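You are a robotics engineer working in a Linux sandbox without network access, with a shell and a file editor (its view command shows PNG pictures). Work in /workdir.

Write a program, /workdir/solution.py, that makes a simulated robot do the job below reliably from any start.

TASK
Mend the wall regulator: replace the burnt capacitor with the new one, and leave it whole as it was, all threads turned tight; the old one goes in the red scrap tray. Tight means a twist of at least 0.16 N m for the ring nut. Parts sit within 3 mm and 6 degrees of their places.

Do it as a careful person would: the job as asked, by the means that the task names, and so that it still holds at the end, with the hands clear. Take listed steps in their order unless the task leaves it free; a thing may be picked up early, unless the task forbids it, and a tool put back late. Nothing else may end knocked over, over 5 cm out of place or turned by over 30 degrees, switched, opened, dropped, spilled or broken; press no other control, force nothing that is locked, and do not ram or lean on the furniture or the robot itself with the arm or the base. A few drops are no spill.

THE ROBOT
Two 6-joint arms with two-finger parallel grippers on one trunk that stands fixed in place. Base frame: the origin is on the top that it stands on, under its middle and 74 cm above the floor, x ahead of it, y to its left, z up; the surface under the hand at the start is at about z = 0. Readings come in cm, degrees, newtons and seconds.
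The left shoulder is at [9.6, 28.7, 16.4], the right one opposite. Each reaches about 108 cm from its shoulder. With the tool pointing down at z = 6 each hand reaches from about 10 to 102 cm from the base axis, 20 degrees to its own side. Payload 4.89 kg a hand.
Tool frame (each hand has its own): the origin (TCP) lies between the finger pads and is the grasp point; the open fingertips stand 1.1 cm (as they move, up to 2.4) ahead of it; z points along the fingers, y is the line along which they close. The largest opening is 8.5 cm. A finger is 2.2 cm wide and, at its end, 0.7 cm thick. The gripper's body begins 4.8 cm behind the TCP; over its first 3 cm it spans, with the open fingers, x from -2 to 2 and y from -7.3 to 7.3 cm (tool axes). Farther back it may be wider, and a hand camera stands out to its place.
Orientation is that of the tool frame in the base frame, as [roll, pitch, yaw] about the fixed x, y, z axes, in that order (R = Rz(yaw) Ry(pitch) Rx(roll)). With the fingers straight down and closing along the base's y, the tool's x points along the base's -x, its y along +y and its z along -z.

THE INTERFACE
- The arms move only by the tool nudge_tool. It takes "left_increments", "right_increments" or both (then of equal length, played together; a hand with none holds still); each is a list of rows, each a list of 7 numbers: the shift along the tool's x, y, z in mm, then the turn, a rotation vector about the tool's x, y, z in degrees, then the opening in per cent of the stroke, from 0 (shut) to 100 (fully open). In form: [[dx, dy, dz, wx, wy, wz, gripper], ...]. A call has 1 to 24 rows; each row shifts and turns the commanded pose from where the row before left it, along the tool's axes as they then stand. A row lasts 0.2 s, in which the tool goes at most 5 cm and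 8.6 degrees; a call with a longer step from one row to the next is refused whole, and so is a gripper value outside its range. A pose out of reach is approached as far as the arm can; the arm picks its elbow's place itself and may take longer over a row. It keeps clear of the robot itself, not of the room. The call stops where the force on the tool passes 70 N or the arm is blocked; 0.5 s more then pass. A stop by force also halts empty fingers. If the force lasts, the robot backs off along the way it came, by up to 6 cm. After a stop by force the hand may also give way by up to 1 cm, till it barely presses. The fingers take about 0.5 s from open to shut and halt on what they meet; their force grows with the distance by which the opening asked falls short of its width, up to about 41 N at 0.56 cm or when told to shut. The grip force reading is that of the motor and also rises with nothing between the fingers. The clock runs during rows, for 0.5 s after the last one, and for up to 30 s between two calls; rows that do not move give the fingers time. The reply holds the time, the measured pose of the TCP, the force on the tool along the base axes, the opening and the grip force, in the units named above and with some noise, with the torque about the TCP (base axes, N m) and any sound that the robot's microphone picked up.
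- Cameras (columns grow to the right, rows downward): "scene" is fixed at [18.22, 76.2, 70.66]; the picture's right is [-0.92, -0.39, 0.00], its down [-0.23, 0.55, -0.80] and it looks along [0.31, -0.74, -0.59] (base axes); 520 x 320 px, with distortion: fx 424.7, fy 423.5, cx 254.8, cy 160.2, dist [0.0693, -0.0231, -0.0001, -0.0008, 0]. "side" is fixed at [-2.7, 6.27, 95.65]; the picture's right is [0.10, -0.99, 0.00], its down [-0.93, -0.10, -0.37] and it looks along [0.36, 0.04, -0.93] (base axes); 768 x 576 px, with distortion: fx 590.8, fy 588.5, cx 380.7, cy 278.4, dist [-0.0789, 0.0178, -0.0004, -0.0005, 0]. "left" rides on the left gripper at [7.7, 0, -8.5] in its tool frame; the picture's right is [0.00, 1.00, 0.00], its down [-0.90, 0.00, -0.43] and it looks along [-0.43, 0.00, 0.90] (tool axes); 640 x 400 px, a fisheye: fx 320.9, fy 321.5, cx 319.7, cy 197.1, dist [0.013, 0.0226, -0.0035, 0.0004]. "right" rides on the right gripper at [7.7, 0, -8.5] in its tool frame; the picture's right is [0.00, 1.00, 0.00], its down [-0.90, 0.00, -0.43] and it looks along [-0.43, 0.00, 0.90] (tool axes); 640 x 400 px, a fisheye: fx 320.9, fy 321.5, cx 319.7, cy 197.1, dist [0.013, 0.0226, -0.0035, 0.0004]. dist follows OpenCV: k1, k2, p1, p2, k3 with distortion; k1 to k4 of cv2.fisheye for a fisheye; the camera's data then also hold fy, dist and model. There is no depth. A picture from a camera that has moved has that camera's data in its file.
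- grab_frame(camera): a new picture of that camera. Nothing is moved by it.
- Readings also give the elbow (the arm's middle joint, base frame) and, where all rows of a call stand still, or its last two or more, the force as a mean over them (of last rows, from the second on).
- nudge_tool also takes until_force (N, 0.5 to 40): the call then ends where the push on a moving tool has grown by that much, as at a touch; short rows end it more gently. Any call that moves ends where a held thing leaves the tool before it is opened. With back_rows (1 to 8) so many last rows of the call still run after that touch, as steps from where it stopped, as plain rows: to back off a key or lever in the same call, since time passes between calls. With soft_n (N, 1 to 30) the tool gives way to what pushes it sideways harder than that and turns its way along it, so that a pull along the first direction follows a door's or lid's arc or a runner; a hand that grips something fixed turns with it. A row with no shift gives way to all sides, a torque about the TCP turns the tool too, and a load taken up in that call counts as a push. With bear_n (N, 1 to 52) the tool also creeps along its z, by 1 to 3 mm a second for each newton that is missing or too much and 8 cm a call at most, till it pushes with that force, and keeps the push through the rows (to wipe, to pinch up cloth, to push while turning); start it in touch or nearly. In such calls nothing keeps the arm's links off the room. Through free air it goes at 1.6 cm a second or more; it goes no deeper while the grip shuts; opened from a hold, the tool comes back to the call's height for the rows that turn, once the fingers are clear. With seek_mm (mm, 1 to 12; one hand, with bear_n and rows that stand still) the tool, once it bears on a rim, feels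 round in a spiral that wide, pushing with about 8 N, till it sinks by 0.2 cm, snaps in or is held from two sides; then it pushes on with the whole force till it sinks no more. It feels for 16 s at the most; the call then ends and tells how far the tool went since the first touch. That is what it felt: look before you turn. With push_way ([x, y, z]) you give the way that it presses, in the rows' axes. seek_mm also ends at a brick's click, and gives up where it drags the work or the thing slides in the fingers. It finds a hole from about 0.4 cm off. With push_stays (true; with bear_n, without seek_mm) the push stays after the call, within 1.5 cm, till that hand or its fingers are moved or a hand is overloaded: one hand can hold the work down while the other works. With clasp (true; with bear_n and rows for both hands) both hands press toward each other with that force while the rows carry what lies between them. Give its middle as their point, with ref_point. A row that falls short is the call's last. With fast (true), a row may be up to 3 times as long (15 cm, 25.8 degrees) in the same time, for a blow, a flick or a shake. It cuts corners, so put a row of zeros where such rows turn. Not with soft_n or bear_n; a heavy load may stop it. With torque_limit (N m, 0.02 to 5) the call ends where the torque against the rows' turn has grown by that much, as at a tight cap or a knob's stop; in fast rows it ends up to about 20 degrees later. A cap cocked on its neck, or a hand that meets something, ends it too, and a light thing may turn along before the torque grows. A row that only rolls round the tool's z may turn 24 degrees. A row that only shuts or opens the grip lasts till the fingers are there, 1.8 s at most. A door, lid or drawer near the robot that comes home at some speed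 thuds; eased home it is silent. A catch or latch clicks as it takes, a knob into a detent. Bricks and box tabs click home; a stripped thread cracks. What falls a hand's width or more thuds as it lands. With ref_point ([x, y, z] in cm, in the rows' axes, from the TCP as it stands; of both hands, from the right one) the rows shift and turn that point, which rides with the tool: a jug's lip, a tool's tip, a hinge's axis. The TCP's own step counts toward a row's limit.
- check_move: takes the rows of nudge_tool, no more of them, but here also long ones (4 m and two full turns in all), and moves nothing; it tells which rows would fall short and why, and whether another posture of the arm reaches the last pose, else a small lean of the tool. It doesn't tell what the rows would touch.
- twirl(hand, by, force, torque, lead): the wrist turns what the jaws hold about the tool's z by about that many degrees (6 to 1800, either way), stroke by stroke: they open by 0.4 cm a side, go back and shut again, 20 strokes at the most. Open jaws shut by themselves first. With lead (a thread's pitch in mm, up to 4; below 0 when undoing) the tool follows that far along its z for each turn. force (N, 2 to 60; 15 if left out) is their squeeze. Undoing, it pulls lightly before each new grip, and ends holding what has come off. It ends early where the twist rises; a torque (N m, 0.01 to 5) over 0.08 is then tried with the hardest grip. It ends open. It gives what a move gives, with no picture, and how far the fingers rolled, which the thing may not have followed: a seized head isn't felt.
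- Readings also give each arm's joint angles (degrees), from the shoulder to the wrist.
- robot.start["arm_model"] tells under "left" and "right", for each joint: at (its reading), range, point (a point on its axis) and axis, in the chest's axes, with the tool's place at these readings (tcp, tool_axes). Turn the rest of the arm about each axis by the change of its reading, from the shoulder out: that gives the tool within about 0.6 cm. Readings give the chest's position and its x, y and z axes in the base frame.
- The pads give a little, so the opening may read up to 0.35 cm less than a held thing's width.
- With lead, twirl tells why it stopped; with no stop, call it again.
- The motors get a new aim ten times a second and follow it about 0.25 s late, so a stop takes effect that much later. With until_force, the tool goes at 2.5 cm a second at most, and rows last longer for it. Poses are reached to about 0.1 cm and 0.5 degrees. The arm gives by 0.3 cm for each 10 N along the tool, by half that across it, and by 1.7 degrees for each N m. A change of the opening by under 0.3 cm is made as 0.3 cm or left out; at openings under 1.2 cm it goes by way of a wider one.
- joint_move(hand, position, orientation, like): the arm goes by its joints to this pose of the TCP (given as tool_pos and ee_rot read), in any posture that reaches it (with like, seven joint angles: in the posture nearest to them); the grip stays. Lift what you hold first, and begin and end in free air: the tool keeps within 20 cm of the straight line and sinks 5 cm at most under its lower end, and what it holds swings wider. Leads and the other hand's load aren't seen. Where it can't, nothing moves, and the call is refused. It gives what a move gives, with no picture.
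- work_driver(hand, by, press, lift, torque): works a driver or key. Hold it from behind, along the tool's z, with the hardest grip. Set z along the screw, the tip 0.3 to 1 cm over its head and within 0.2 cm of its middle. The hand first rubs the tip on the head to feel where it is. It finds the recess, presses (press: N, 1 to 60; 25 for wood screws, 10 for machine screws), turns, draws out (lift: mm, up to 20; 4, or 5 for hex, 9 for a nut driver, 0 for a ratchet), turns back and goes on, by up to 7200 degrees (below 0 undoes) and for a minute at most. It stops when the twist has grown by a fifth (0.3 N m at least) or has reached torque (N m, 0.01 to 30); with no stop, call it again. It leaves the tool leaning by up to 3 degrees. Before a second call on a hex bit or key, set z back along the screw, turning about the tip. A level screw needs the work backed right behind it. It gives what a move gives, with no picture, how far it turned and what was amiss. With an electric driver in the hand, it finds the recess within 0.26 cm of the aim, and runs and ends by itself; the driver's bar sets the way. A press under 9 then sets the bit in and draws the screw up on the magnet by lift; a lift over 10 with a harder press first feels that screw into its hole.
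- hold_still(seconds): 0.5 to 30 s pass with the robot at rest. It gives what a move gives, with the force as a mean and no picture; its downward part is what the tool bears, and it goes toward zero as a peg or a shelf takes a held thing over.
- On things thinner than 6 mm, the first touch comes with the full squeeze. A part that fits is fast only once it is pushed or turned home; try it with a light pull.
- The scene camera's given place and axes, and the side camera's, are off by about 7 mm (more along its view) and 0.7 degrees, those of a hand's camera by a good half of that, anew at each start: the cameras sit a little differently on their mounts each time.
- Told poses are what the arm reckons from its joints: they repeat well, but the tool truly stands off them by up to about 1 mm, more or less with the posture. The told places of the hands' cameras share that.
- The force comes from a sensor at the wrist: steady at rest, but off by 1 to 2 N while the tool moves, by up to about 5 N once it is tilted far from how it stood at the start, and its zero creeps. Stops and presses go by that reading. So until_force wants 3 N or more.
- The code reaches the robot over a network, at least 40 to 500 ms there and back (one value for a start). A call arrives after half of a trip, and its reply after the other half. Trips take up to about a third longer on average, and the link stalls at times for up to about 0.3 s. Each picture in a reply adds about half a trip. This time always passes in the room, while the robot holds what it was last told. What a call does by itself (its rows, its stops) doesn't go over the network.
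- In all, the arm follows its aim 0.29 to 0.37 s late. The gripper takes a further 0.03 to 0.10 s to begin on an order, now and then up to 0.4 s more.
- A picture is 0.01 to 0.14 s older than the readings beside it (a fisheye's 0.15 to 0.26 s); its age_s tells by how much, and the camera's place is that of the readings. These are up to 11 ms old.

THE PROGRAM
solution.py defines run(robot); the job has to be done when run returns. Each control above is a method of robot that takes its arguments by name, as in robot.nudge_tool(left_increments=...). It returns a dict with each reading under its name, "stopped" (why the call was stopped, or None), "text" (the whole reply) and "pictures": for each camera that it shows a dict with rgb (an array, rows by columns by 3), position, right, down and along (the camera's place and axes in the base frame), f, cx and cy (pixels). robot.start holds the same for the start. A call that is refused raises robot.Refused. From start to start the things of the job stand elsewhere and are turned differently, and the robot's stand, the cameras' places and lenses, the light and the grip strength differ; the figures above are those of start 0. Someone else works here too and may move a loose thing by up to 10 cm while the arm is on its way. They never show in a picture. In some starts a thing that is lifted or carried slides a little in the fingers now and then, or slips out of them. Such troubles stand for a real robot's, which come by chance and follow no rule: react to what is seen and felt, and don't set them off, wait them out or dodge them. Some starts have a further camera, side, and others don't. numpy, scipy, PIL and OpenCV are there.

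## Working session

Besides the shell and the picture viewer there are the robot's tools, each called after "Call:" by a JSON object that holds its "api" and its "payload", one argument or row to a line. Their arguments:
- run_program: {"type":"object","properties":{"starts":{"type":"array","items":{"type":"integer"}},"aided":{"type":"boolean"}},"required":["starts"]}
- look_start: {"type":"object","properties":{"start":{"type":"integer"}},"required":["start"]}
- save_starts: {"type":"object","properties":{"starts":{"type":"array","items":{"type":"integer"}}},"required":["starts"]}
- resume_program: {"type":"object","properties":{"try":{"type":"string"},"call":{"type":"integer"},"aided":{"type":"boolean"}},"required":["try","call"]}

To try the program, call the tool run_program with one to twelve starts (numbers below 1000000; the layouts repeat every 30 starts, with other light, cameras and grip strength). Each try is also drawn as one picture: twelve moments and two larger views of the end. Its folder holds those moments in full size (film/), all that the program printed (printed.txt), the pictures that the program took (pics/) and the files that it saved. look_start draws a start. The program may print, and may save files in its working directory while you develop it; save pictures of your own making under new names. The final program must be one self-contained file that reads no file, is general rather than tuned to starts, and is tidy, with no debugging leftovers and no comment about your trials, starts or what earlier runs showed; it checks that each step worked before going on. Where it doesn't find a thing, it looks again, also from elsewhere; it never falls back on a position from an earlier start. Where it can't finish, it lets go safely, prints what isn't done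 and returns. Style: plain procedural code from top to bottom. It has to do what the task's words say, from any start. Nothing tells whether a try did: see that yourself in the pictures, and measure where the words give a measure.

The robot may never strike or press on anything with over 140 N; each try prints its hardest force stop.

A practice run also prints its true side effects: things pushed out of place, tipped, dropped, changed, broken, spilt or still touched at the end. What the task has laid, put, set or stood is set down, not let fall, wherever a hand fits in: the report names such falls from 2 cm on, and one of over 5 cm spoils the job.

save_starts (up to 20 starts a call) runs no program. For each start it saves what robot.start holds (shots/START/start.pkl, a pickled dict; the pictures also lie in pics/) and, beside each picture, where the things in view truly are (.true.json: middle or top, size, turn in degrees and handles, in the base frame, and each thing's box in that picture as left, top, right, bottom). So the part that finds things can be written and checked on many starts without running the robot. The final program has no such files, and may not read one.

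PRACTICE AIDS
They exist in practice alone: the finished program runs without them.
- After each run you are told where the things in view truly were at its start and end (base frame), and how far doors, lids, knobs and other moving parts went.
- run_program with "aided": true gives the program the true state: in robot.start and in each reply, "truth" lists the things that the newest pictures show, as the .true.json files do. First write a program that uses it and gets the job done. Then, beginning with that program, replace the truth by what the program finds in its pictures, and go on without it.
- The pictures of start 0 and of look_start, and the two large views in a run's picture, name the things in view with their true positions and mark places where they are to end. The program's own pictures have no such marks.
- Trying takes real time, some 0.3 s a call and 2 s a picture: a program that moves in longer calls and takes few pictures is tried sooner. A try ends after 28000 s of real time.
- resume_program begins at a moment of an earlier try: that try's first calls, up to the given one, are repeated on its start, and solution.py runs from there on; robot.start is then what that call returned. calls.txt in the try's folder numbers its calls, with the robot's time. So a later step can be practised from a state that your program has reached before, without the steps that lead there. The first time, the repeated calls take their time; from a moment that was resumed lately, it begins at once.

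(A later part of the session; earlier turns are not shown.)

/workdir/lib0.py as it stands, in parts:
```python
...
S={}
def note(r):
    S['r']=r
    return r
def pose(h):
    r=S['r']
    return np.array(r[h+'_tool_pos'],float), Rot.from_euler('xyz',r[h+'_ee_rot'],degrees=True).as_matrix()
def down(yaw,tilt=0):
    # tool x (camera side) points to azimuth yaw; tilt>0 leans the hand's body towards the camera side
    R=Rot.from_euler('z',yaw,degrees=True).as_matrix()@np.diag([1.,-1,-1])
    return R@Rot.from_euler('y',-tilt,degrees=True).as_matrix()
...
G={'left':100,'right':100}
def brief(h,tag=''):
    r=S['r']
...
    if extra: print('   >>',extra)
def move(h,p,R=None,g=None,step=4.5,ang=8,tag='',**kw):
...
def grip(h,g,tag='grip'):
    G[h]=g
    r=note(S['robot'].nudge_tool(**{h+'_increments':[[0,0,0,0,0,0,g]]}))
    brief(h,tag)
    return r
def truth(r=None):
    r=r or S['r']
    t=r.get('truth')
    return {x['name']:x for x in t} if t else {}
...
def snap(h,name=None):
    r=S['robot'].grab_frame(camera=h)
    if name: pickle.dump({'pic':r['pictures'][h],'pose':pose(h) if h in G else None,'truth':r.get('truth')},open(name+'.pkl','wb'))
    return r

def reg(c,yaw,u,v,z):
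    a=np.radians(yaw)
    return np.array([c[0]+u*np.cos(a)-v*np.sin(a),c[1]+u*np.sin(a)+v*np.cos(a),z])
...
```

```bash
cd /workdir; cat runs/017_start29/printed.txt | cut -c1-260 | head -220
```

```text
grip t 549.8 right [27.54, -1.48, 5.38] [180.0, 0.0, -83.2] F [-0.2, 0.2, 0.2] T [-0.02, -0.01, -0.01] w 8.53 0.1 stop 
 t 551.3 right [27.54, -1.56, 11.36] [-179.9, 0.1, -83.2] F [0.4, 0.1, -0.1] T [-0.02, 0.05, -0.02] w 8.53 0.0 stop 
   truth regulator base [27.6, -1.7, 2.8] -83.0 0
 t 553.7 right [29.98, -13.96, 9.01] [180.0, 0.3, -83.1] F [0.1, -0.2, 0.1] T [0.01, 0.03, 0.0] w 3.8 0.0 stop 
 t 555.8 left [26.88, 4.27, 11.94] [179.7, 37.7, 97.0] F [-2.1, -2.0, -1.5] T [0.04, -0.2, 0.2] w 6.96 0.0 stop 
 t 557.3 left [27.12, 1.84, 6.09] [-179.8, 38.2, 96.7] F [-2.2, -2.2, -1.0] T [0.11, -0.25, 0.2] w 6.96 0.1 stop 
 t 559.7 left [27.16, 1.86, 2.83] [-179.8, 38.2, 97.3] F [-1.9, -2.3, -1.4] T [0.1, -0.22, 0.19] w 6.96 0.2 stop 
grip t 561.9 left [27.16, 1.86, 2.85] [-179.9, 38.3, 97.2] F [-2.3, -2.5, -1.5] T [0.1, -0.25, 0.22] w 5.89 47.3 stop 
   truth ring nut [30.0, -14.0, 0.5] -88.0 0
 t 563.9 right [29.98, -14.01, 7.03] [179.9, 0.0, -82.7] F [0.2, 0.3, 0.1] T [-0.04, 0.03, 0.01] w 3.8 0.0 stop 
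 t 565.2 right [30.0, -14.01, 5.02] [179.9, 0.0, -83.1] F [0.1, -0.1, 0.2] T [0.01, 0.01, -0.01] w 3.8 0.1 stop 
 t 567.3 right [30.04, -14.0, 2.56] [179.9, 0.0, -83.1] F [0.4, 0.0, 0.2] T [0.0, 0.07, 0.01] w 3.8 0.0 stop 
grip t 568.9 right [30.04, -14.01, 2.54] [179.9, 0.0, -83.1] F [0.2, -0.2, 0.1] T [0.01, 0.05, 0.02] w 2.61 46.4 stop 
 t 570.8 right [29.97, -14.02, 8.92] [179.9, 0.0, -83.1] F [0.5, -0.2, -0.2] T [0.04, 0.06, -0.01] w 2.61 46.9 stop 
 t 573.1 right [27.86, -3.91, 9.01] [-179.8, 0.1, -82.7] F [0.2, 0.3, -0.3] T [-0.02, 0.01, -0.01] w 2.61 47.2 stop 
   truth regulator base [27.6, -1.7, 2.8] -83.0 0
   truth ring nut [27.9, -3.9, 6.9] -87.0 0
 t 577.7 right [27.87, -3.9, 8.62] [-179.9, -0.2, 0.6] F [0.1, 0.1, 0.1] T [-0.01, 0.02, 0.0] w 2.61 47.1 stop 
 t 580.9 right [27.84, -3.92, 6.93] [-179.9, -0.1, 1.1] F [-0.1, 0.4, 1.3] T [-0.04, 0.04, 0.0] w 2.61 46.8 stop stopped in row 11 (right hand): the force on the tool change
turn0 t 583.4 right [27.88, -3.92, 6.86] [-179.9, -0.1, -166.6] F [0.6, -0.2, -0.2] T [0.01, 0.04, 0.04] w 2.61 47.0 stop 
   back t 587.7 right [27.88, -3.92, 6.84] [179.9, -0.1, 1.2] F [0.6, -0.2, 0.4] T [0.01, 0.06, 0.04] w 2.55 47.1 stop 
turn1 t 590.3 right [27.87, -3.87, 6.78] [179.9, -0.1, -166.9] F [0.0, -0.1, 0.2] T [0.05, 0.05, 0.04] w 2.55 46.4 stop 
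   back t 594.2 right [27.88, -3.88, 6.77] [179.7, 0.0, 1.3] F [0.4, -0.2, 0.2] T [0.0, 0.07, 0.02] w 2.55 47.0 stop 
      regulator base [27.6, -1.7, 2.8] [11.1, 5.9, 5.6] -83.0 0 [0.0, 5.6]
      regulator cover [27.6, -1.7, 2.0] [11.1, 5.9, 3.1] -83.0 0 [0.4, 3.5]
      ring nut [27.9, -3.9, 4.7] [2.6, 2.6, 0.9] 21.0 0 [4.3, 5.2]
      speed knob [36.0, -9.2, 0.8] [3.0, 3.0, 1.6] -83.0 0 [0.0, 1.6]
      burnt capacitor [22.1, 9.3, 1.1] [1.6, 3.0, 2.2] -83.0 0 [0.0, 2.2]
turn2 t 597.4 right [27.88, -3.88, 6.73] [179.9, -0.3, -166.6] F [0.5, 0.1, 0.6] T [0.1, 0.02, 0.03] w 2.55 46.8 stop 
   back t 601.4 right [27.88, -3.88, 6.72] [179.7, 0.1, 1.4] F [0.2, 0.0, 0.8] T [-0.07, 0.08, 0.02] w 2.61 46.9 stop 
turn3 t 604.0 right [27.84, -3.9, 6.65] [179.8, -0.1, -166.8] F [0.3, 0.2, 0.1] T [-0.03, 0.11, 0.03] w 2.61 47.4 stop 
   back t 607.9 right [27.83, -3.9, 6.64] [179.8, -0.1, 1.4] F [0.0, -0.1, 1.2] T [-0.06, 0.04, 0.01] w 2.52 46.9 stop 
turn4 t 610.5 right [27.84, -3.9, 6.56] [179.9, -0.1, -166.6] F [0.5, -0.1, -0.1] T [-0.02, 0.05, 0.02] w 2.52 46.9 stop 
   back t 614.5 right [27.85, -3.9, 6.55] [179.7, 0.0, 1.4] F [0.6, 0.1, 0.2] T [0.03, 0.05, -0.01] w 2.61 46.5 stop 
turn5 t 617.7 right [27.87, -3.91, 6.48] [179.9, -0.2, -166.9] F [-0.1, -0.2, 0.1] T [0.06, -0.01, 0.04] w 2.61 46.8 stop 
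   back t 621.7 right [27.88, -3.91, 6.52] [179.8, 0.3, 1.3] F [0.7, 0.7, 0.2] T [-0.01, 0.05, 0.0] w 2.55 46.7 stop 
turn6 t 624.6 right [27.89, -3.92, 6.45] [179.9, 0.0, -166.7] F [0.3, 0.1, 0.2] T [-0.06, 0.05, 0.02] w 2.55 46.8 stop 
   back t 628.6 right [27.89, -3.92, 6.44] [179.6, 0.1, 1.4] F [0.6, 0.5, -0.1] T [0.03, 0.01, 0.0] w 2.55 46.6 stop 
turn7 t 631.7 right [27.83, -3.9, 6.4] [-180.0, -0.2, -166.9] F [-0.2, 0.1, -0.1] T [0.17, -0.04, 0.02] w 2.55 47.1 stop 
   back t 635.6 right [27.84, -3.91, 6.39] [179.7, 0.1, 1.3] F [-0.3, 0.3, 0.5] T [-0.04, 0.01, 0.02] w 2.61 46.6 stop 
turn8 t 638.1 right [27.87, -3.91, 6.33] [179.8, 0.0, -166.6] F [0.8, 0.0, 0.5] T [0.01, 0.12, 0.02] w 2.61 47.2 stop 
   back t 642.0 right [27.88, -3.9, 6.33] [179.9, -0.1, 1.2] F [0.4, -0.4, 0.1] T [0.05, 0.06, 0.02] w 2.52 47.2 stop 
      regulator base [27.6, -1.7, 2.8] [11.1, 5.9, 5.6] -84.0 0 [0.0, 5.6]
      ring nut [27.8, -3.9, 4.2] [2.6, 2.6, 0.9] -76.0 0 [3.8, 4.7]
turn9 t 645.2 right [27.86, -3.9, 6.27] [179.9, 0.0, -166.6] F [-0.2, -0.2, -0.2] T [0.06, 0.01, 0.02] w 2.52 46.5 stop 
   back t 649.1 right [27.89, -3.89, 6.27] [179.8, -0.1, 1.0] F [0.2, -0.7, 0.7] T [0.04, 0.04, -0.01] w 2.61 47.0 stop 
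turn10 t 652.1 right [27.83, -3.89, 6.19] [179.9, -0.2, -166.8] F [-0.2, -0.4, 0.3] T [0.1, 0.01, 0.02] w 2.61 46.1 stop 
   back t 656.2 right [27.86, -3.87, 6.19] [179.7, -0.1, 1.1] F [0.3, -0.3, 0.3] T [0.07, 0.08, 0.01] w 2.55 46.9 stop 
turn11 t 662.0 right [27.83, -3.87, 6.14] [180.0, -0.1, -166.7] F [0.1, -0.4, 0.3] T [0.17, 0.15, 0.02] w 2.55 47.1 stop 
   back t 665.9 right [27.85, -3.88, 6.14] [179.8, 0.0, 1.2] F [0.2, 0.3, 0.3] T [-0.01, -0.07, 0.01] w 2.55 46.9 stop 
turn12 t 670.8 right [27.84, -3.9, 6.1] [180.0, -0.1, -140.2] F [0.2, -0.5, -0.1] T [0.05, 0.04, -0.32] w 2.52 47.3 stop stopped in row 20 (right hand): the torque grew by the amoun
      regulator base [27.6, -1.7, 2.8] [11.1, 5.9, 5.6] -83.0 0 [0.0, 5.6]
      ring nut [27.9, -3.9, 4.0] [2.6, 2.6, 0.9] -5.0 0 [3.5, 4.4]
168.76007437705994
tighten t 673.1 right [27.82, -3.92, 6.1] [180.0, -0.2, -141.7] F [-2.1, -0.2, 1.2] T [-0.24, -0.09, 0.19] w 2.52 46.5 stop 
      t 673.1 left [27.18, 1.87, 2.85] [-179.8, 38.2, 96.7] F [-0.1, -2.4, -1.7] T [0.46, -0.03, 0.11] w 5.89 46.9 stop 
tighten t 674.8 right [27.8, -3.91, 6.1] [179.9, -0.2, -144.6] F [-0.2, 0.2, 0.0] T [0.09, 0.09, 0.39] w 2.52 46.6 stop 
      t 674.8 left [27.15, 1.86, 2.85] [-179.8, 38.2, 96.4] F [-1.4, -1.4, -1.1] T [-0.01, -0.27, -0.21] w 5.89 46.7 stop 
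tighten t 676.5 right [27.85, -3.93, 6.09] [179.7, -0.2, -147.4] F [-1.5, 0.4, 0.1] T [0.24, 0.07, 0.42] w 2.55 47.1 stop 
      t 676.5 left [27.18, 1.83, 2.85] [-179.8, 38.2, 96.5] F [0.1, -2.3, -1.2] T [-0.02, -0.24, -0.2] w 5.89 46.2 stop 
tighten t 678.2 right [27.8, -3.91, 6.1] [179.9, 0.1, -150.6] F [-0.2, 1.0, -0.2] T [-0.04, 0.04, 0.53] w 2.55 47.5 stop 
      t 678.2 left [27.15, 1.85, 2.85] [-179.8, 38.3, 96.3] F [-1.0, -1.9, -0.2] T [0.14, -0.16, -0.37] w 5.89 47.3 stop 
grip t 679.8 right [27.8, -3.91, 6.1] [179.9, 0.1, -151.2] F [0.1, 0.4, 0.2] T [-0.04, 0.02, 0.0] w 3.83 0.1 stop 
 t 682.8 right [27.83, -3.9, 10.1] [180.0, 0.0, -83.0] F [0.2, 0.0, -0.4] T [0.0, 0.03, -0.01] w 3.83 0.0 stop 
      regulator base [27.6, -1.7, 2.8] [11.1, 5.9, 5.6] -84.0 0 [0.0, 5.6]
      ring nut [27.8, -3.9, 4.0] [2.6, 2.6, 0.9] -10.0 0 [3.5, 4.4]
   truth regulator base [27.6, -1.7, 2.8] -84.0 0
 t 685.8 right [36.04, -9.19, 8.99] [179.7, 0.2, -83.8] F [0.1, 0.0, 0.1] T [-0.01, 0.02, -0.01] w 4.23 0.2 stop 
   truth speed knob [36.0, -9.2, 0.8] -83.0 0
 t 687.8 right [35.94, -9.19, 7.02] [-180.0, -0.6, -83.3] F [0.1, 0.1, 0.6] T [-0.01, 0.01, 0.01] w 4.23 0.0 stop 
 t 689.1 right [36.0, -9.23, 4.94] [-179.7, 0.2, -83.0] F [0.1, 0.4, 0.3] T [-0.05, 0.01, 0.0] w 4.23 0.1 stop 
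 t 691.2 right [36.01, -9.23, 2.6] [179.8, 0.1, -83.0] F [0.0, 0.6, 0.1] T [-0.07, 0.0, 0.0] w 4.23 0.1 stop 
grip t 693.4 right [36.0, -9.24, 2.6] [179.8, 0.1, -83.0] F [-0.1, 0.4, 0.1] T [-0.05, -0.01, 0.01] w 2.99 46.9 stop 
 t 696.0 right [36.04, -9.14, 9.0] [180.0, 0.2, -84.0] F [0.2, 0.2, -0.3] T [-0.02, 0.02, -0.02] w 2.99 46.1 stop 
 t 698.1 right [27.85, -3.92, 9.03] [180.0, -0.4, -84.0] F [0.2, 0.2, -0.2] T [-0.01, 0.02, 0.0] w 2.99 46.7 stop 
   truth regulator base [27.6, -1.7, 2.8] -84.0 0
   truth speed knob [27.8, -4.0, 7.2] -84.0 1
 t 700.5 right [27.83, -4.18, 8.6] [-179.8, 0.0, -83.9] F [0.1, 0.3, -0.1] T [-0.04, 0.02, -0.01] w 2.99 46.3 stop 
 t 702.4 right [27.85, -4.16, 8.2] [-179.8, 0.0, -83.9] F [0.1, -0.1, 1.4] T [-0.02, 0.0, 0.01] w 2.99 46.6 stop stopped in row 5 (right hand): the force on the tool changed
KNOB 0.3 0 0 [-0.01  0.03  5.6 ]
 t 703.7 right [27.92, -4.08, 8.59] [179.8, 0.3, -83.9] F [-0.1, -0.2, 0.0] T [0.04, -0.02, -0.01] w 2.99 46.7 stop 
 t 705.8 right [27.83, -3.98, 8.02] [179.8, 0.3, -83.9] F [0.3, 1.1, 0.3] T [0.03, 0.01, -0.01] w 2.99 46.3 stop stopped in row 6 (right hand): the force on the tool changed
KNOB 0.2 0 0 [-0.02  0.11  5.42]
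 t 707.1 right [27.93, -4.03, 8.65] [-180.0, -0.4, -84.0] F [0.3, 0.3, -0.3] T [-0.04, 0.05, -0.02] w 2.99 46.4 stop 
 t 709.1 right [27.97, -3.93, 8.14] [-180.0, -0.4, -83.9] F [0.1, 0.1, 0.0] T [0.0, 0.01, 0.0] w 2.99 46.5 stop stopped in row 5 (right hand): the force on the tool changed
KNOB 0 0.12 0 [ 0.02 -0.05  5.54]
 t 710.6 right [27.76, -3.87, 8.59] [-179.8, 0.0, -69.4] F [0.1, 0.1, -0.2] T [0.01, 0.01, -0.01] w 2.99 46.3 stop 
 t 713.4 right [27.82, -3.86, 7.33] [179.9, 0.3, -68.9] F [0.5, 0.6, 1.4] T [-0.07, 0.02, 0.0] w 2.99 46.5 stop stopped in row 9 (right hand): the force on the tool changed
KNOB 0 0 15 [-0.01  0.03  4.73]
 t 714.9 right [27.77, -3.88, 8.62] [-179.9, 0.1, -84.0] F [0.1, 0.0, -0.2] T [0.02, 0.02, -0.03] w 2.99 46.7 stop 
 t 717.7 right [27.86, -3.89, 7.32] [-179.9, 0.1, -84.0] F [-0.2, 0.7, 1.7] T [-0.06, -0.02, -0.01] w 2.99 46.2 stop stopped in row 9 (right hand): the force on the tool changed
KNOB 0 0 0 [ 0.03 -0.    4.72]
push t 719.1 right [27.86, -3.88, 7.32] [-179.9, 0.2, -84.0] F [0.1, 1.2, 2.7] T [-0.09, 0.03, -0.01] w 2.99 46.9 stop 
push t 720.4 right [27.85, -3.88, 7.32] [-179.9, 0.1, -84.0] F [-0.2, 0.5, 3.1] T [-0.15, -0.02, -0.01] w 2.99 47.0 stop 
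push t 721.7 right [27.87, -3.87, 7.3] [-179.9, 0.1, -84.0] F [-1.9, -0.7, 13.8] T [-0.01, 0.14, 0.0] w 2.99 46.3 stop 
push t 723.1 right [27.87, -3.87, 7.3] [-179.9, 0.1, -84.0] F [-1.8, -1.6, 14.9] T [-0.15, 0.15, 0.0] w 2.99 46.7 stop 
push t 724.5 right [27.87, -3.86, 7.29] [-179.9, 0.1, -84.0] F [-2.4, -2.0, 17.6] T [-0.15, 0.17, -0.02] w 2.99 46.2 stop 
push t 725.8 right [27.88, -3.85, 7.29] [-179.9, 0.1, -83.9] F [-3.1, -2.6, 20.1] T [-0.16, 0.15, -0.02] w 2.99 46.4 stop 
push t 727.1 right [27.89, -3.84, 7.29] [-179.9, 0.1, -83.9] F [-3.4, -3.3, 23.0] T [-0.15, 0.2, -0.01] w 2.99 46.9 stop 
push t 728.5 right [27.9, -3.84, 7.28] [-179.9, 0.1, -83.9] F [-3.6, -1.0, 25.0] T [-0.12, 0.1, -0.01] w 2.99 46.9 stop 
push t 729.8 right [27.88, -3.82, 7.29] [-180.0, 0.0, -83.9] F [-4.1, -1.6, 27.5] T [-0.08, 0.09, -0.01] w 2.99 46.8 stop 
push t 731.2 right [27.9, -3.8, 7.17] [-180.0, 0.0, -83.9] F [-4.2, -1.4, 28.6] T [-0.11, 0.12, 0.0] w 2.99 47.0 stop 
push t 732.5 right [27.91, -3.81, 6.99] [-180.0, 0.0, -83.9] F [-3.9, -1.2, 28.8] T [-0.09, 0.13, 0.0] w 2.99 46.6 stop 
push t 733.8 right [27.92, -3.79, 6.93] [-180.0, 0.0, -83.9] F [-4.0, -1.3, 28.9] T [-0.08, 0.09, 0.0] w 2.99 46.2 stop 
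push t 735.2 right [27.92, -3.79, 6.74] [-179.9, 0.0, -83.9] F [-4.3, -1.1, 27.1] T [-0.07, 0.04, -0.01] w 2.99 46.2 stop 
push t 736.5 right [27.93, -3.79, 6.69] [-179.9, 0.0, -83.9] F [-4.1, -1.5, 27.2] T [-0.05, 0.06, 0.0] w 2.99 45.6 stop 
      regulator base [27.7, -1.7, 2.8] [11.1, 5.9, 5.6] -83.0 0 [0.0, 5.6]
      regulator cover [27.7, -1.7, 1.9] [11.1, 5.9, 3.1] -83.0 0 [0.4, 3.5]
      ring nut [27.9, -3.8, 3.9] [2.6, 2.6, 0.9] -10.0 0 [3.5, 4.4]
      speed knob [27.9, -3.8, 5.5] [3.0, 3.0, 1.6] -85.0 0 [4.7, 6.2]
295.3728141784668
```

```bash
cd /workdir; cat lib0.py; cat exp.py; cat m.py; ls runs
```

```text
import numpy as np, cv2, time, pickle
from scipy.spatial.transform import Rotation as Rot
S={}
def note(r):
    S['r']=r
    return r
def pose(h):
    r=S['r']
    return np.array(r[h+'_tool_pos'],float), Rot.from_euler('xyz',r[h+'_ee_rot'],degrees=True).as_matrix()
def down(yaw,tilt=0):
    # tool x (camera side) points to azimuth yaw; tilt>0 leans the hand's body towards the camera side
    R=Rot.from_euler('z',yaw,degrees=True).as_matrix()@np.diag([1.,-1,-1])
    return R@Rot.from_euler('y',-tilt,degrees=True).as_matrix()
def rows_to(p0,R0,p1,R1,g,step=4.5,ang=8):
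    rv=Rot.from_matrix(R0.T@R1).as_rotvec()
    n=max(1,int(np.ceil(max(np.linalg.norm(p1-p0)/step,np.degrees(np.linalg.norm(rv))/ang))))
    rows=[]
    for i in range(n):
        R=R0@Rot.from_rotvec(rv*i/n).as_matrix()
        rows.append([*(R.T@(p1-p0)/n*10),*np.degrees(rv/n),g])
    return [[float(v) for v in r] for r in rows]
G={'left':100,'right':100}
def brief(h,tag=''):
    r=S['r']
    print(tag,'t',r['time_s'],h,r[h+'_tool_pos'],r[h+'_ee_rot'],'F',r[h+'_force'],'T',r[h+'_wrist_torque'],'w',r[h+'_gripper_width'],r[h+'_grip_force'],'stop',(r['stopped'] or '')[:60])
    extra=[l for l in r['text'].split('\n') if not l.startswith(('left_','right_','chest','time_s','left joints allow','right joints allow','stopped in row','stops so far'))]
    if extra: print('   >>',extra)
def move(h,p,R=None,g=None,step=4.5,ang=8,tag='',**kw):
    p0,R0=pose(h)
    if R is None: R=R0
    if g is not None: G[h]=g
    rows=rows_to(p0,R0,np.array(p,float),R,G[h],step,ang)
    for i in range(0,len(rows),24):
        r=note(S['robot'].nudge_tool(**{h+'_increments':rows[i:i+24]},**kw))
        if r['stopped']: break
    brief(h,tag)
    return r
def grip(h,g,tag='grip'):
    G[h]=g
    r=note(S['robot'].nudge_tool(**{h+'_increments':[[0,0,0,0,0,0,g]]}))
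    brief(h,tag)
    return r
def truth(r=None):
    r=r or S['r']
    t=r.get('truth')
    return {x['name']:x for x in t} if t else {}
def ptruth(r=None):
    for n,t in truth(r).items():
        if n not in('regulator leaflet','red scrap tray','scrap tray') and S.get('seen',{}).get(n)!=str(t): print('     ',n,t.get('centre'),t.get('size'),t.get('yaw'),t.get('tilt'),t.get('foot_top_z')); S.setdefault('seen',{})[n]=str(t)
def snap(h,name=None):
    r=S['robot'].grab_frame(camera=h)
    if name: pickle.dump({'pic':r['pictures'][h],'pose':pose(h) if h in G else None,'truth':r.get('truth')},open(name+'.pkl','wb'))
    return r

def reg(c,yaw,u,v,z):
    a=np.radians(yaw)
    return np.array([c[0]+u*np.cos(a)-v*np.sin(a),c[1]+u*np.sin(a)+v*np.cos(a),z])
def rest(h,tag='rest'):
    note(S['robot'].hold_still(seconds=0.5)); brief(h,tag)
def chk(h,p,R):
    p0,R0=pose(h)
    rv=np.degrees(Rot.from_matrix(R0.T@R).as_rotvec())
    r=S['robot'].check_move(**{h+'_increments':[[*map(float,R0.T@(np.array(p)-p0)*10),*map(float,rv),G[h]]]})
    return r['text']
def T(n,cam):
    t=truth(snap(cam))[n]; print('   truth',n,t['centre'],t['yaw'],t['tilt']); return np.array(t['centre']),t['yaw']
def run(robot):
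    t0=time.time()
    S['robot']=robot; note(robot.start)
    G['left']=100
    y=-83
    grip('right',100)
    move('right',pose('right')[0]+[0,0,6])
    c,y=T('regulator base','right')
    move('right',[30,-14,9],down(y),g=45)
    move('left',reg(c,y,-6,0,12),down(y+180,38),g=82)
    move('left',reg(c,y,-3.6,0,6),down(y+180,38))
    move('left',reg(c,y,-3.6,0,2.9),down(y+180,38),step=2,until_force=6)
    grip('left',0)
    for k in range(4):
        q,a=T('ring nut','right')
        move('right',[q[0],q[1],7],down(y),g=45);move('right',[q[0],q[1],5],down(y)); move('right',[q[0],q[1],2.55],down(y),step=1,until_force=5); grip('right',0)
        move('right',[q[0],q[1],9],down(y),step=2)
        if S['r']['right_gripper_width']<2: continue
        move('right',reg(c,y,2.2,0,9),down(y),step=2)
        if S['r']['right_gripper_width']>2: break
    c,y=T('regulator base','right'); T('ring nut','right')
    move('right',reg(c,y,2.2,0,8.6),down(y+84),step=1,ang=8)
    r=move('right',reg(c,y,2.2,0,6.3),down(y+84),step=.2,until_force=4)
    if r['right_gripper_width']<2: return
    for i in range(16):
        n=7 if i<11 else 21
        r=note(robot.nudge_tool(right_increments=[[0,0,1.5*168/360/n,0,0,168/n,0]]*n,torque_limit=0.1)); brief('right',f'turn{i}')
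        if r['stopped']: break
        r=note(robot.nudge_tool(right_increments=[[0,0,0,0,0,0,42]]+[[0,0,0,0,0,-24,42]]*7+[[0,0,0,0,0,0,42],[0,0,0,0,0,0,0]])); brief('right','   back')
        if i in(1,8): ptruth(snap('right'))
    ptruth(snap('right'))
    print(time.time()-t0)
    for i in range(12):
        r=note(robot.nudge_tool(right_increments=[[0,0,0,0,0,3,0]]+[[0,0,0,0,0,0,0]]*2)); brief('right','tighten'); brief('left','     ')
        if r['right_wrist_torque'][2]>0.45: break
    grip('right',45)
    move('right',pose('right')[0]+[0,0,4],down(y))
    ptruth(snap('right'))
    c,y=T('regulator base','right')
    move('right',[36,-9.2,9],down(y),g=50)
    for k in range(4):
        q,a=T('speed knob','right')
        move('right',[q[0],q[1],7],down(a),g=50);move('right',[q[0],q[1],5],down(a)); move('right',[q[0],q[1],2.6],down(a),step=1,until_force=5); grip('right',0); snap('right')
        move('right',[q[0],q[1],9],down(y),step=2)
        if S['r']['right_gripper_width']<2: continue
        move('right',reg(c,y,2.2,0,9),down(y),step=2)
        if S['r']['right_gripper_width']>2: break
    c,y=T('regulator base','right'); T('speed knob','right')
    for du,dv,dy in [(.3,0,0),(.2,0,0),(0,.12,0),(0,0,15),(0,0,0)]:
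        move('right',reg(c,y,2.2+du,dv,8.6),down(y+dy),step=1)
        r=move('right',reg(c,y,2.2+du,dv,6.5),down(y+dy),step=.2,until_force=4)
        print('KNOB',du,dv,dy,np.round(pose('right')[0]-reg(c,y,2.2+du,dv,2.6),2))
        if r['right_gripper_width']<2: return
    for i in range(14):
        r=note(robot.nudge_tool(right_increments=[[0,0,1.2,0,0,0,0]])); brief('right','push')
        if 'heard' in r['text'] or r['right_force'][2]>45: break
    ptruth(snap('right'))
    print(time.time()-t0)
import sys, cv2, numpy as np
# m.py out cols scale files...
out,cols,sc=sys.argv[1],int(sys.argv[2]),float(sys.argv[3])
ims=[]
for f in sys.argv[4:]:
    im=cv2.imread(f); 
    if ims: im=cv2.resize(im,(ims[0].shape[1],ims[0].shape[0]),interpolation=cv2.INTER_AREA if sc<1 else cv2.INTER_CUBIC)
    else: im=cv2.resize(im,None,fx=sc,fy=sc,interpolation=cv2.INTER_AREA if sc<1 else cv2.INTER_CUBIC)
    cv2.putText(im,f.split('/')[-1][:-4],(3,14),0,0.5,(0,255,255),1); ims.append(im)
while len(ims)%cols: ims.append(np.zeros_like(ims[0]))
cv2.imwrite(out,np.vstack([np.hstack(ims[i:i+cols]) for i in range(0,len(ims),cols)]))
003_start0
004_start0
005_start27
006_start27
007_start27
008_start29
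009_start29
010_start29
011_start29
012_start29
013_start29
014_start29
015_start29
016_start29
017_start29
```

```bash
cd /workdir; tail -30 runs/017_start29/calls.txt | cut -c1-200; ls runs/017_start29; ls runs/017_start29/pics | tail; cat shots/29/pics/*right*.true.json | head -60
```

```text
271 693.8 s grab_frame
272 696.0 s nudge_tool
273 698.1 s nudge_tool
274 698.5 s grab_frame
275 699.1 s grab_frame
276 700.5 s nudge_tool
277 702.4 s nudge_tool
278 703.7 s nudge_tool
279 705.8 s nudge_tool
280 707.1 s nudge_tool
281 709.1 s nudge_tool
282 710.6 s nudge_tool
283 713.4 s nudge_tool
284 714.9 s nudge_tool
285 717.7 s nudge_tool
286 719.1 s nudge_tool
287 720.4 s nudge_tool
288 721.7 s nudge_tool
289 723.1 s nudge_tool
290 724.5 s nudge_tool
291 725.8 s nudge_tool
292 727.1 s nudge_tool
293 728.5 s nudge_tool
294 729.8 s nudge_tool
295 731.2 s nudge_tool
296 732.5 s nudge_tool
297 733.8 s nudge_tool
298 735.2 s nudge_tool
299 736.5 s nudge_tool
300 736.9 s grab_frame
calls.txt
film
film.png
pics
printed.txt
solution.py
306_right.json
306_right.png
311_right.json
311_right.png
314_right.json
314_right.png
315_right.json
315_right.png
341_right.json
341_right.png
{"time_s": 0.0, "things": [{"name": "regulator base", "centre": [27.4, -1.1, 2.8], "size": [11.1, 5.9, 5.6], "yaw": -83.0, "tilt": 0, "foot_top_z": [0.0, 5.6], "box": [495, -131, 577, -68]}, {"name": "new capacitor", "centre": [33.3, 12.3, 1.1], "size": [1.6, 3.0, 2.2], "yaw": 40.0, "tilt": 0, "foot_top_z": [0.0, 2.2], "box": [591, -64, 630, -21]}, {"name": "regulator cover", "centre": [27.4, -1.1, 1.9], "size": [11.1, 5.9, 3.1], "yaw": -83.0, "tilt": 0, "foot_top_z": [0.4, 3.5], "box": [485, -155, 614, -52]}, {"name": "ring nut", "centre": [27.7, -3.3, 3.9], "size": [2.6, 2.6, 0.9], "yaw": -83.0, "tilt": 0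, "foot_top_z": [3.5, 4.4], "box": [529, -127, 551, -103]}, {"name": "speed knob", "centre": [27.7, -3.3, 5.4], "size": [3.0, 3.0, 1.6], "yaw": -83.0, "tilt": 0, "foot_top_z": [4.6, 6.2], "box": [527, -141, 575, -97]}, {"name": "red scrap tray", "top": [13.1, -13.9, 0.4], "size": [10.0, 8.0], "yaw": 5.0}, {"name": "regulator leaflet", "centre": [53.8, 14.2, 13.3], "size": [42.0, 19.3, 26.5], "yaw": -84.0, "tilt": 0, "foot_top_z": [0.0, 26.5], "box": [475, -24, 701, 191]}]}
```

```bash
cd /workdir; for d in 008 009 010; do echo == $d; sed -n '/^def run/,$p' runs/${d}_start29/solution.py | head -60; done; grep -n -i "pop" runs/*/printed.txt | head
```

```text
== 008
def run(robot):
    S['robot']=robot; note(robot.start)
    c=[27.4,-1.1]; y=-83
    move('right',pose('right')[0]*[1,1,0]+[0,0,36],down(180))
    move('left',pose('left')[0]*[1,1,0]+[0,0,36],down(180))
    move('right',[28,-15,30],down(y))
    print(truth(snap('right')).get('scrap tray'))
    move('left',reg(c,y,-12,0,25),down(y+180,38))
    move('left',reg(c,y,1.2,0,10),down(y+180,38))
    move('left',reg(c,y,1.2,0,2.6),down(y+180,38),step=2)
    grip('left',0)
    move('right',reg(c,y,8,0,17),down(y,20),g=50)
    tip=reg(c,y,2.2,0,5.1)
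    R=down(y,20)
    move('right',tip-R[:,2]*6,R,step=2)
    move('right',tip-R[:,2]*2.37,R,step=1,until_force=6)
    grip('right',0)
    p,R=pose('right')
    for i in range(20):
        r=note(robot.nudge_tool(right_increments=[[*(R.T@[0,0,2]),0,0,0,0]])); brief('right')
        if 'pop' in r['text']: break
    move('right',p+[0,0,3],R,step=2)
    ptruth(snap('right'))
    move('right',[36,-10,9],R)
    move('right',[36,-10,3.5],R)
    move('right',[36,-10,2],R,step=0.3,until_force=4)
    grip('right',55)
    move('right',[36,-10,10],down(y))
    ptruth(snap('right'))
    grip('left',85)
    move('left',reg(c,y,-3.6,0,2.6),down(y+180,38),step=2)
    grip('left',0)
    move('right',reg(c,y,2.2,0,12),down(y),g=45)
    snap('right')
    move('right',reg(c,y,2.2,0,6.1),down(y),step=1,until_force=5)
    rest('right'); snap('right');snap('left')
    for i in range(4):
        r=note(robot.twirl(hand='right',by=-360,force=20,lead=-1)); brief('right'); brief('left','  ')
        ptruth(snap('right'));snap('left')
        if r['stopped']: break
== 009
def run(robot):
    S['robot']=robot; note(robot.start)
    c=[27.4,-1.25]; y=-83
    G['left']=0; G['right']=45
    move('right',[27.65,-3.45,6.7],down(y))
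    for i in range(4):
        r=note(robot.twirl(hand='right',by=-180,force=20,lead=-1.5)); brief('right')
        ptruth(snap('right'))
        if r['stopped'] or r['right_gripper_width']<3: break
    snap('left')
    G['right']=0
    move('right',[27.65,-3.45,10],down(y),step=1)
    ptruth(snap('right'));snap('left')
    move('right',[30,-14,10],down(y))
    move('right',[30,-14,3.3],down(y))
    move('right',[30,-14,2.0],down(y),step=0.3,until_force=4)
    grip('right',50)
    move('right',[30,-14,8],down(y))
    ptruth(snap('right'))
    grip('left',100)
    move('left',reg(c,y,-12,0,14),down(y+180,20))
    move('right',reg(c,y,0,0,12),down(y),g=100)
    ptruth(snap('right'))
    move('right',reg(c,y,0,0,4),down(y),step=2)
    grip('right',0)
    for i in range(4):
        move('right',reg(c,y,0,0,4.5+i*0.5),down(y),step=1)
    ptruth(snap('left'))
    move('right',reg(c,y,0,0,11),down(y),step=1)
    ptruth(snap('right'));snap('left')
    move('right',[26,-24,11],down(y))
    move('right',[26,-24,4.5],down(y))
    move('right',[26,-24,3],down(y),step=0.3,until_force=4)
    grip('right',100)
    move('right',[26,-24,12],down(y))
    move('left',reg(c,y,-14,0,22),down(y+180,20))
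    move('right',reg(c,y,-4,0,8),down(y))
    ptruth(snap('right'))
    move('right',reg(c,y,-4,0,12),down(y))
    move('right',reg(c,y,0,0,7),down(y-90,10))
    ptruth(snap('right'))
    move('right',reg(c,y,12,0,20),down(y))
    move('left',reg(c,y,0,0,8),down(y+180,15))
    ptruth(snap('left'))
== 010
def run(robot):
    S['robot']=robot; note(robot.start)
    c=[27.4,-1.25]; y=-83
    G['left']=0; G['right']=45
    move('right',[27.65,-3.45,6.7],down(y))
    r=note(robot.twirl(hand='right',by=-1500,force=20,lead=-1.5)); brief('right')
    ptruth(snap('right'))
    if r['right_gripper_width']>3: return
    snap('left')
    G['right']=0
    move('right',[27.65,-3.45,10],down(y),step=1)
    ptruth(snap('right'));snap('left')
    move('right',[30,-14,10],down(y))
    move('right',[30,-14,3.3],down(y))
    move('right',[30,-14,2.0],down(y),step=0.3,until_force=4)
    grip('right',50)
    move('right',[30,-14,8],down(y))
    ptruth(snap('right'))
    grip('left',100)
    move('left',reg(c,y,-12,0,14),down(y+180,20))
    move('right',reg(c,y,0,0,12),down(y),g=100)
    ptruth(snap('right'))
    move('right',reg(c,y,0,0,4),down(y),step=2)
    grip('right',0)
    for i in range(4):
        move('right',reg(c,y,0,0,4.5+i*0.5),down(y),step=1)
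    ptruth(snap('left'))
    move('right',reg(c,y,0,0,11),down(y),step=1)
    ptruth(snap('right'));snap('left')
    move('right',[26,-24,11],down(y))
    move('right',[26,-24,4.5],down(y))
    move('right',[26,-24,3],down(y),step=0.3,until_force=4)
    grip('right',100)
    move('right',[26,-24,12],down(y))
    move('left',reg(c,y,-14,0,22),down(y+180,20))
    move('right',reg(c,y,-4,0,8),down(y))
    ptruth(snap('right'))
    move('right',reg(c,y,-4,0,12),down(y))
    move('right',reg(c,y,0,0,7),down(y-90,10))
    ptruth(snap('right'))
    move('right',reg(c,y,12,0,20),down(y))
    move('left',reg(c,y,0,0,8),down(y+180,15))
    ptruth(snap('left'))
runs/005_start27/printed.txt:45:   >> ['heard: pop']
runs/006_start27/printed.txt:43:   >> ['heard: pop']
runs/006_start27/printed.txt:45:   >> ['heard: pop']
runs/008_start29/printed.txt:21:   >> ['heard: pop']
```

```bash
cd /workdir; cat > exp.py <<'EOF'

def T(n,cam):
    t=truth(snap(cam))[n]; print('   truth',n,t['centre'],t['yaw'],t['tilt'],t['foot_top_z']); return np.array(t['centre']),t['yaw']
def vz(d,tag,**kw):
    p,R=pose('right')
    r=note(S['robot'].nudge_tool(right_increments=[[*map(float,R.T@[0,0,d]),0,0,0,G['right']]],**kw)); brief('right',tag); return r
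def run(robot):
    S['robot']=robot; note(robot.start)
    c=[27.4,-1.1]; y=-83
    move('right',pose('right')[0]*[1,1,0]+[0,0,36],down(180))
    move('left',pose('left')[0]*[1,1,0]+[0,0,36],down(180))
    move('right',[28,-15,30],down(y))
    move('left',reg(c,y,-12,0,25),down(y+180,38))
    move('left',reg(c,y,1.2,0,10),down(y+180,38))
    move('left',reg(c,y,1.2,0,2.6),down(y+180,38),step=2)
    grip('left',0)
    move('right',reg(c,y,8,0,17),down(y,20),g=50)
    k,_=T('speed knob','right')
    tip=np.array([k[0],k[1],5.1])
    R=down(y,20)
    move('right',tip-R[:,2]*6,R,step=2)
    move('right',tip-R[:,2]*2.37,R,step=1,until_force=6)
    grip('right',0)
    def pull():
        for i in range(14):
            r=vz(1.0,'pull')
            if 'pop' in r['text'] or (i>4 and abs(r['right_force'][2]-f0)<2): break
        T('speed knob','right')
    f0=S['r']['right_force'][2]
    p0,_=pose('right')
    pull()
    move('right',p0+[0,0,1.5],R,step=1)
    T('speed knob','right')
    for lim in (5,12,20,27):
        print('=== push to',lim)
        move('right',p0+[0,0,-0.2],R,step=.2,until_force=3)
        for i in range(14):
            r=vz(-0.8,'push')
            if r['right_force'][2]-f0>lim: break
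        T('speed knob','right')
        pull()
        move('right',p0+[0,0,1.5],R,step=1)
    move('right',p0+[0,0,-0.2],R,step=.2,until_force=3)
    grip('right',50)
    move('right',p0+[0,0,4],R,step=1)
    grip('right',0)
    move('right',np.array([k[0],k[1],6.8])-R[:,2]*2.4,R,step=1)
    move('right',np.array([k[0],k[1],5.8])-R[:,2]*2.4,R,step=.2,until_force=3)
    for i in range(24):
        r=vz(-1.0,'press')
        if r['right_force'][2]-f0>48: break
    move('right',p0+[0,0,4],R,step=1)
    T('speed knob','right')
    grip('right',50)
    move('right',tip-R[:,2]*2.37,R,step=1,until_force=6)
    grip('right',0)
    pull()
EOF
cat lib0.py exp.py > solution.py
```

```text
(no output)
```

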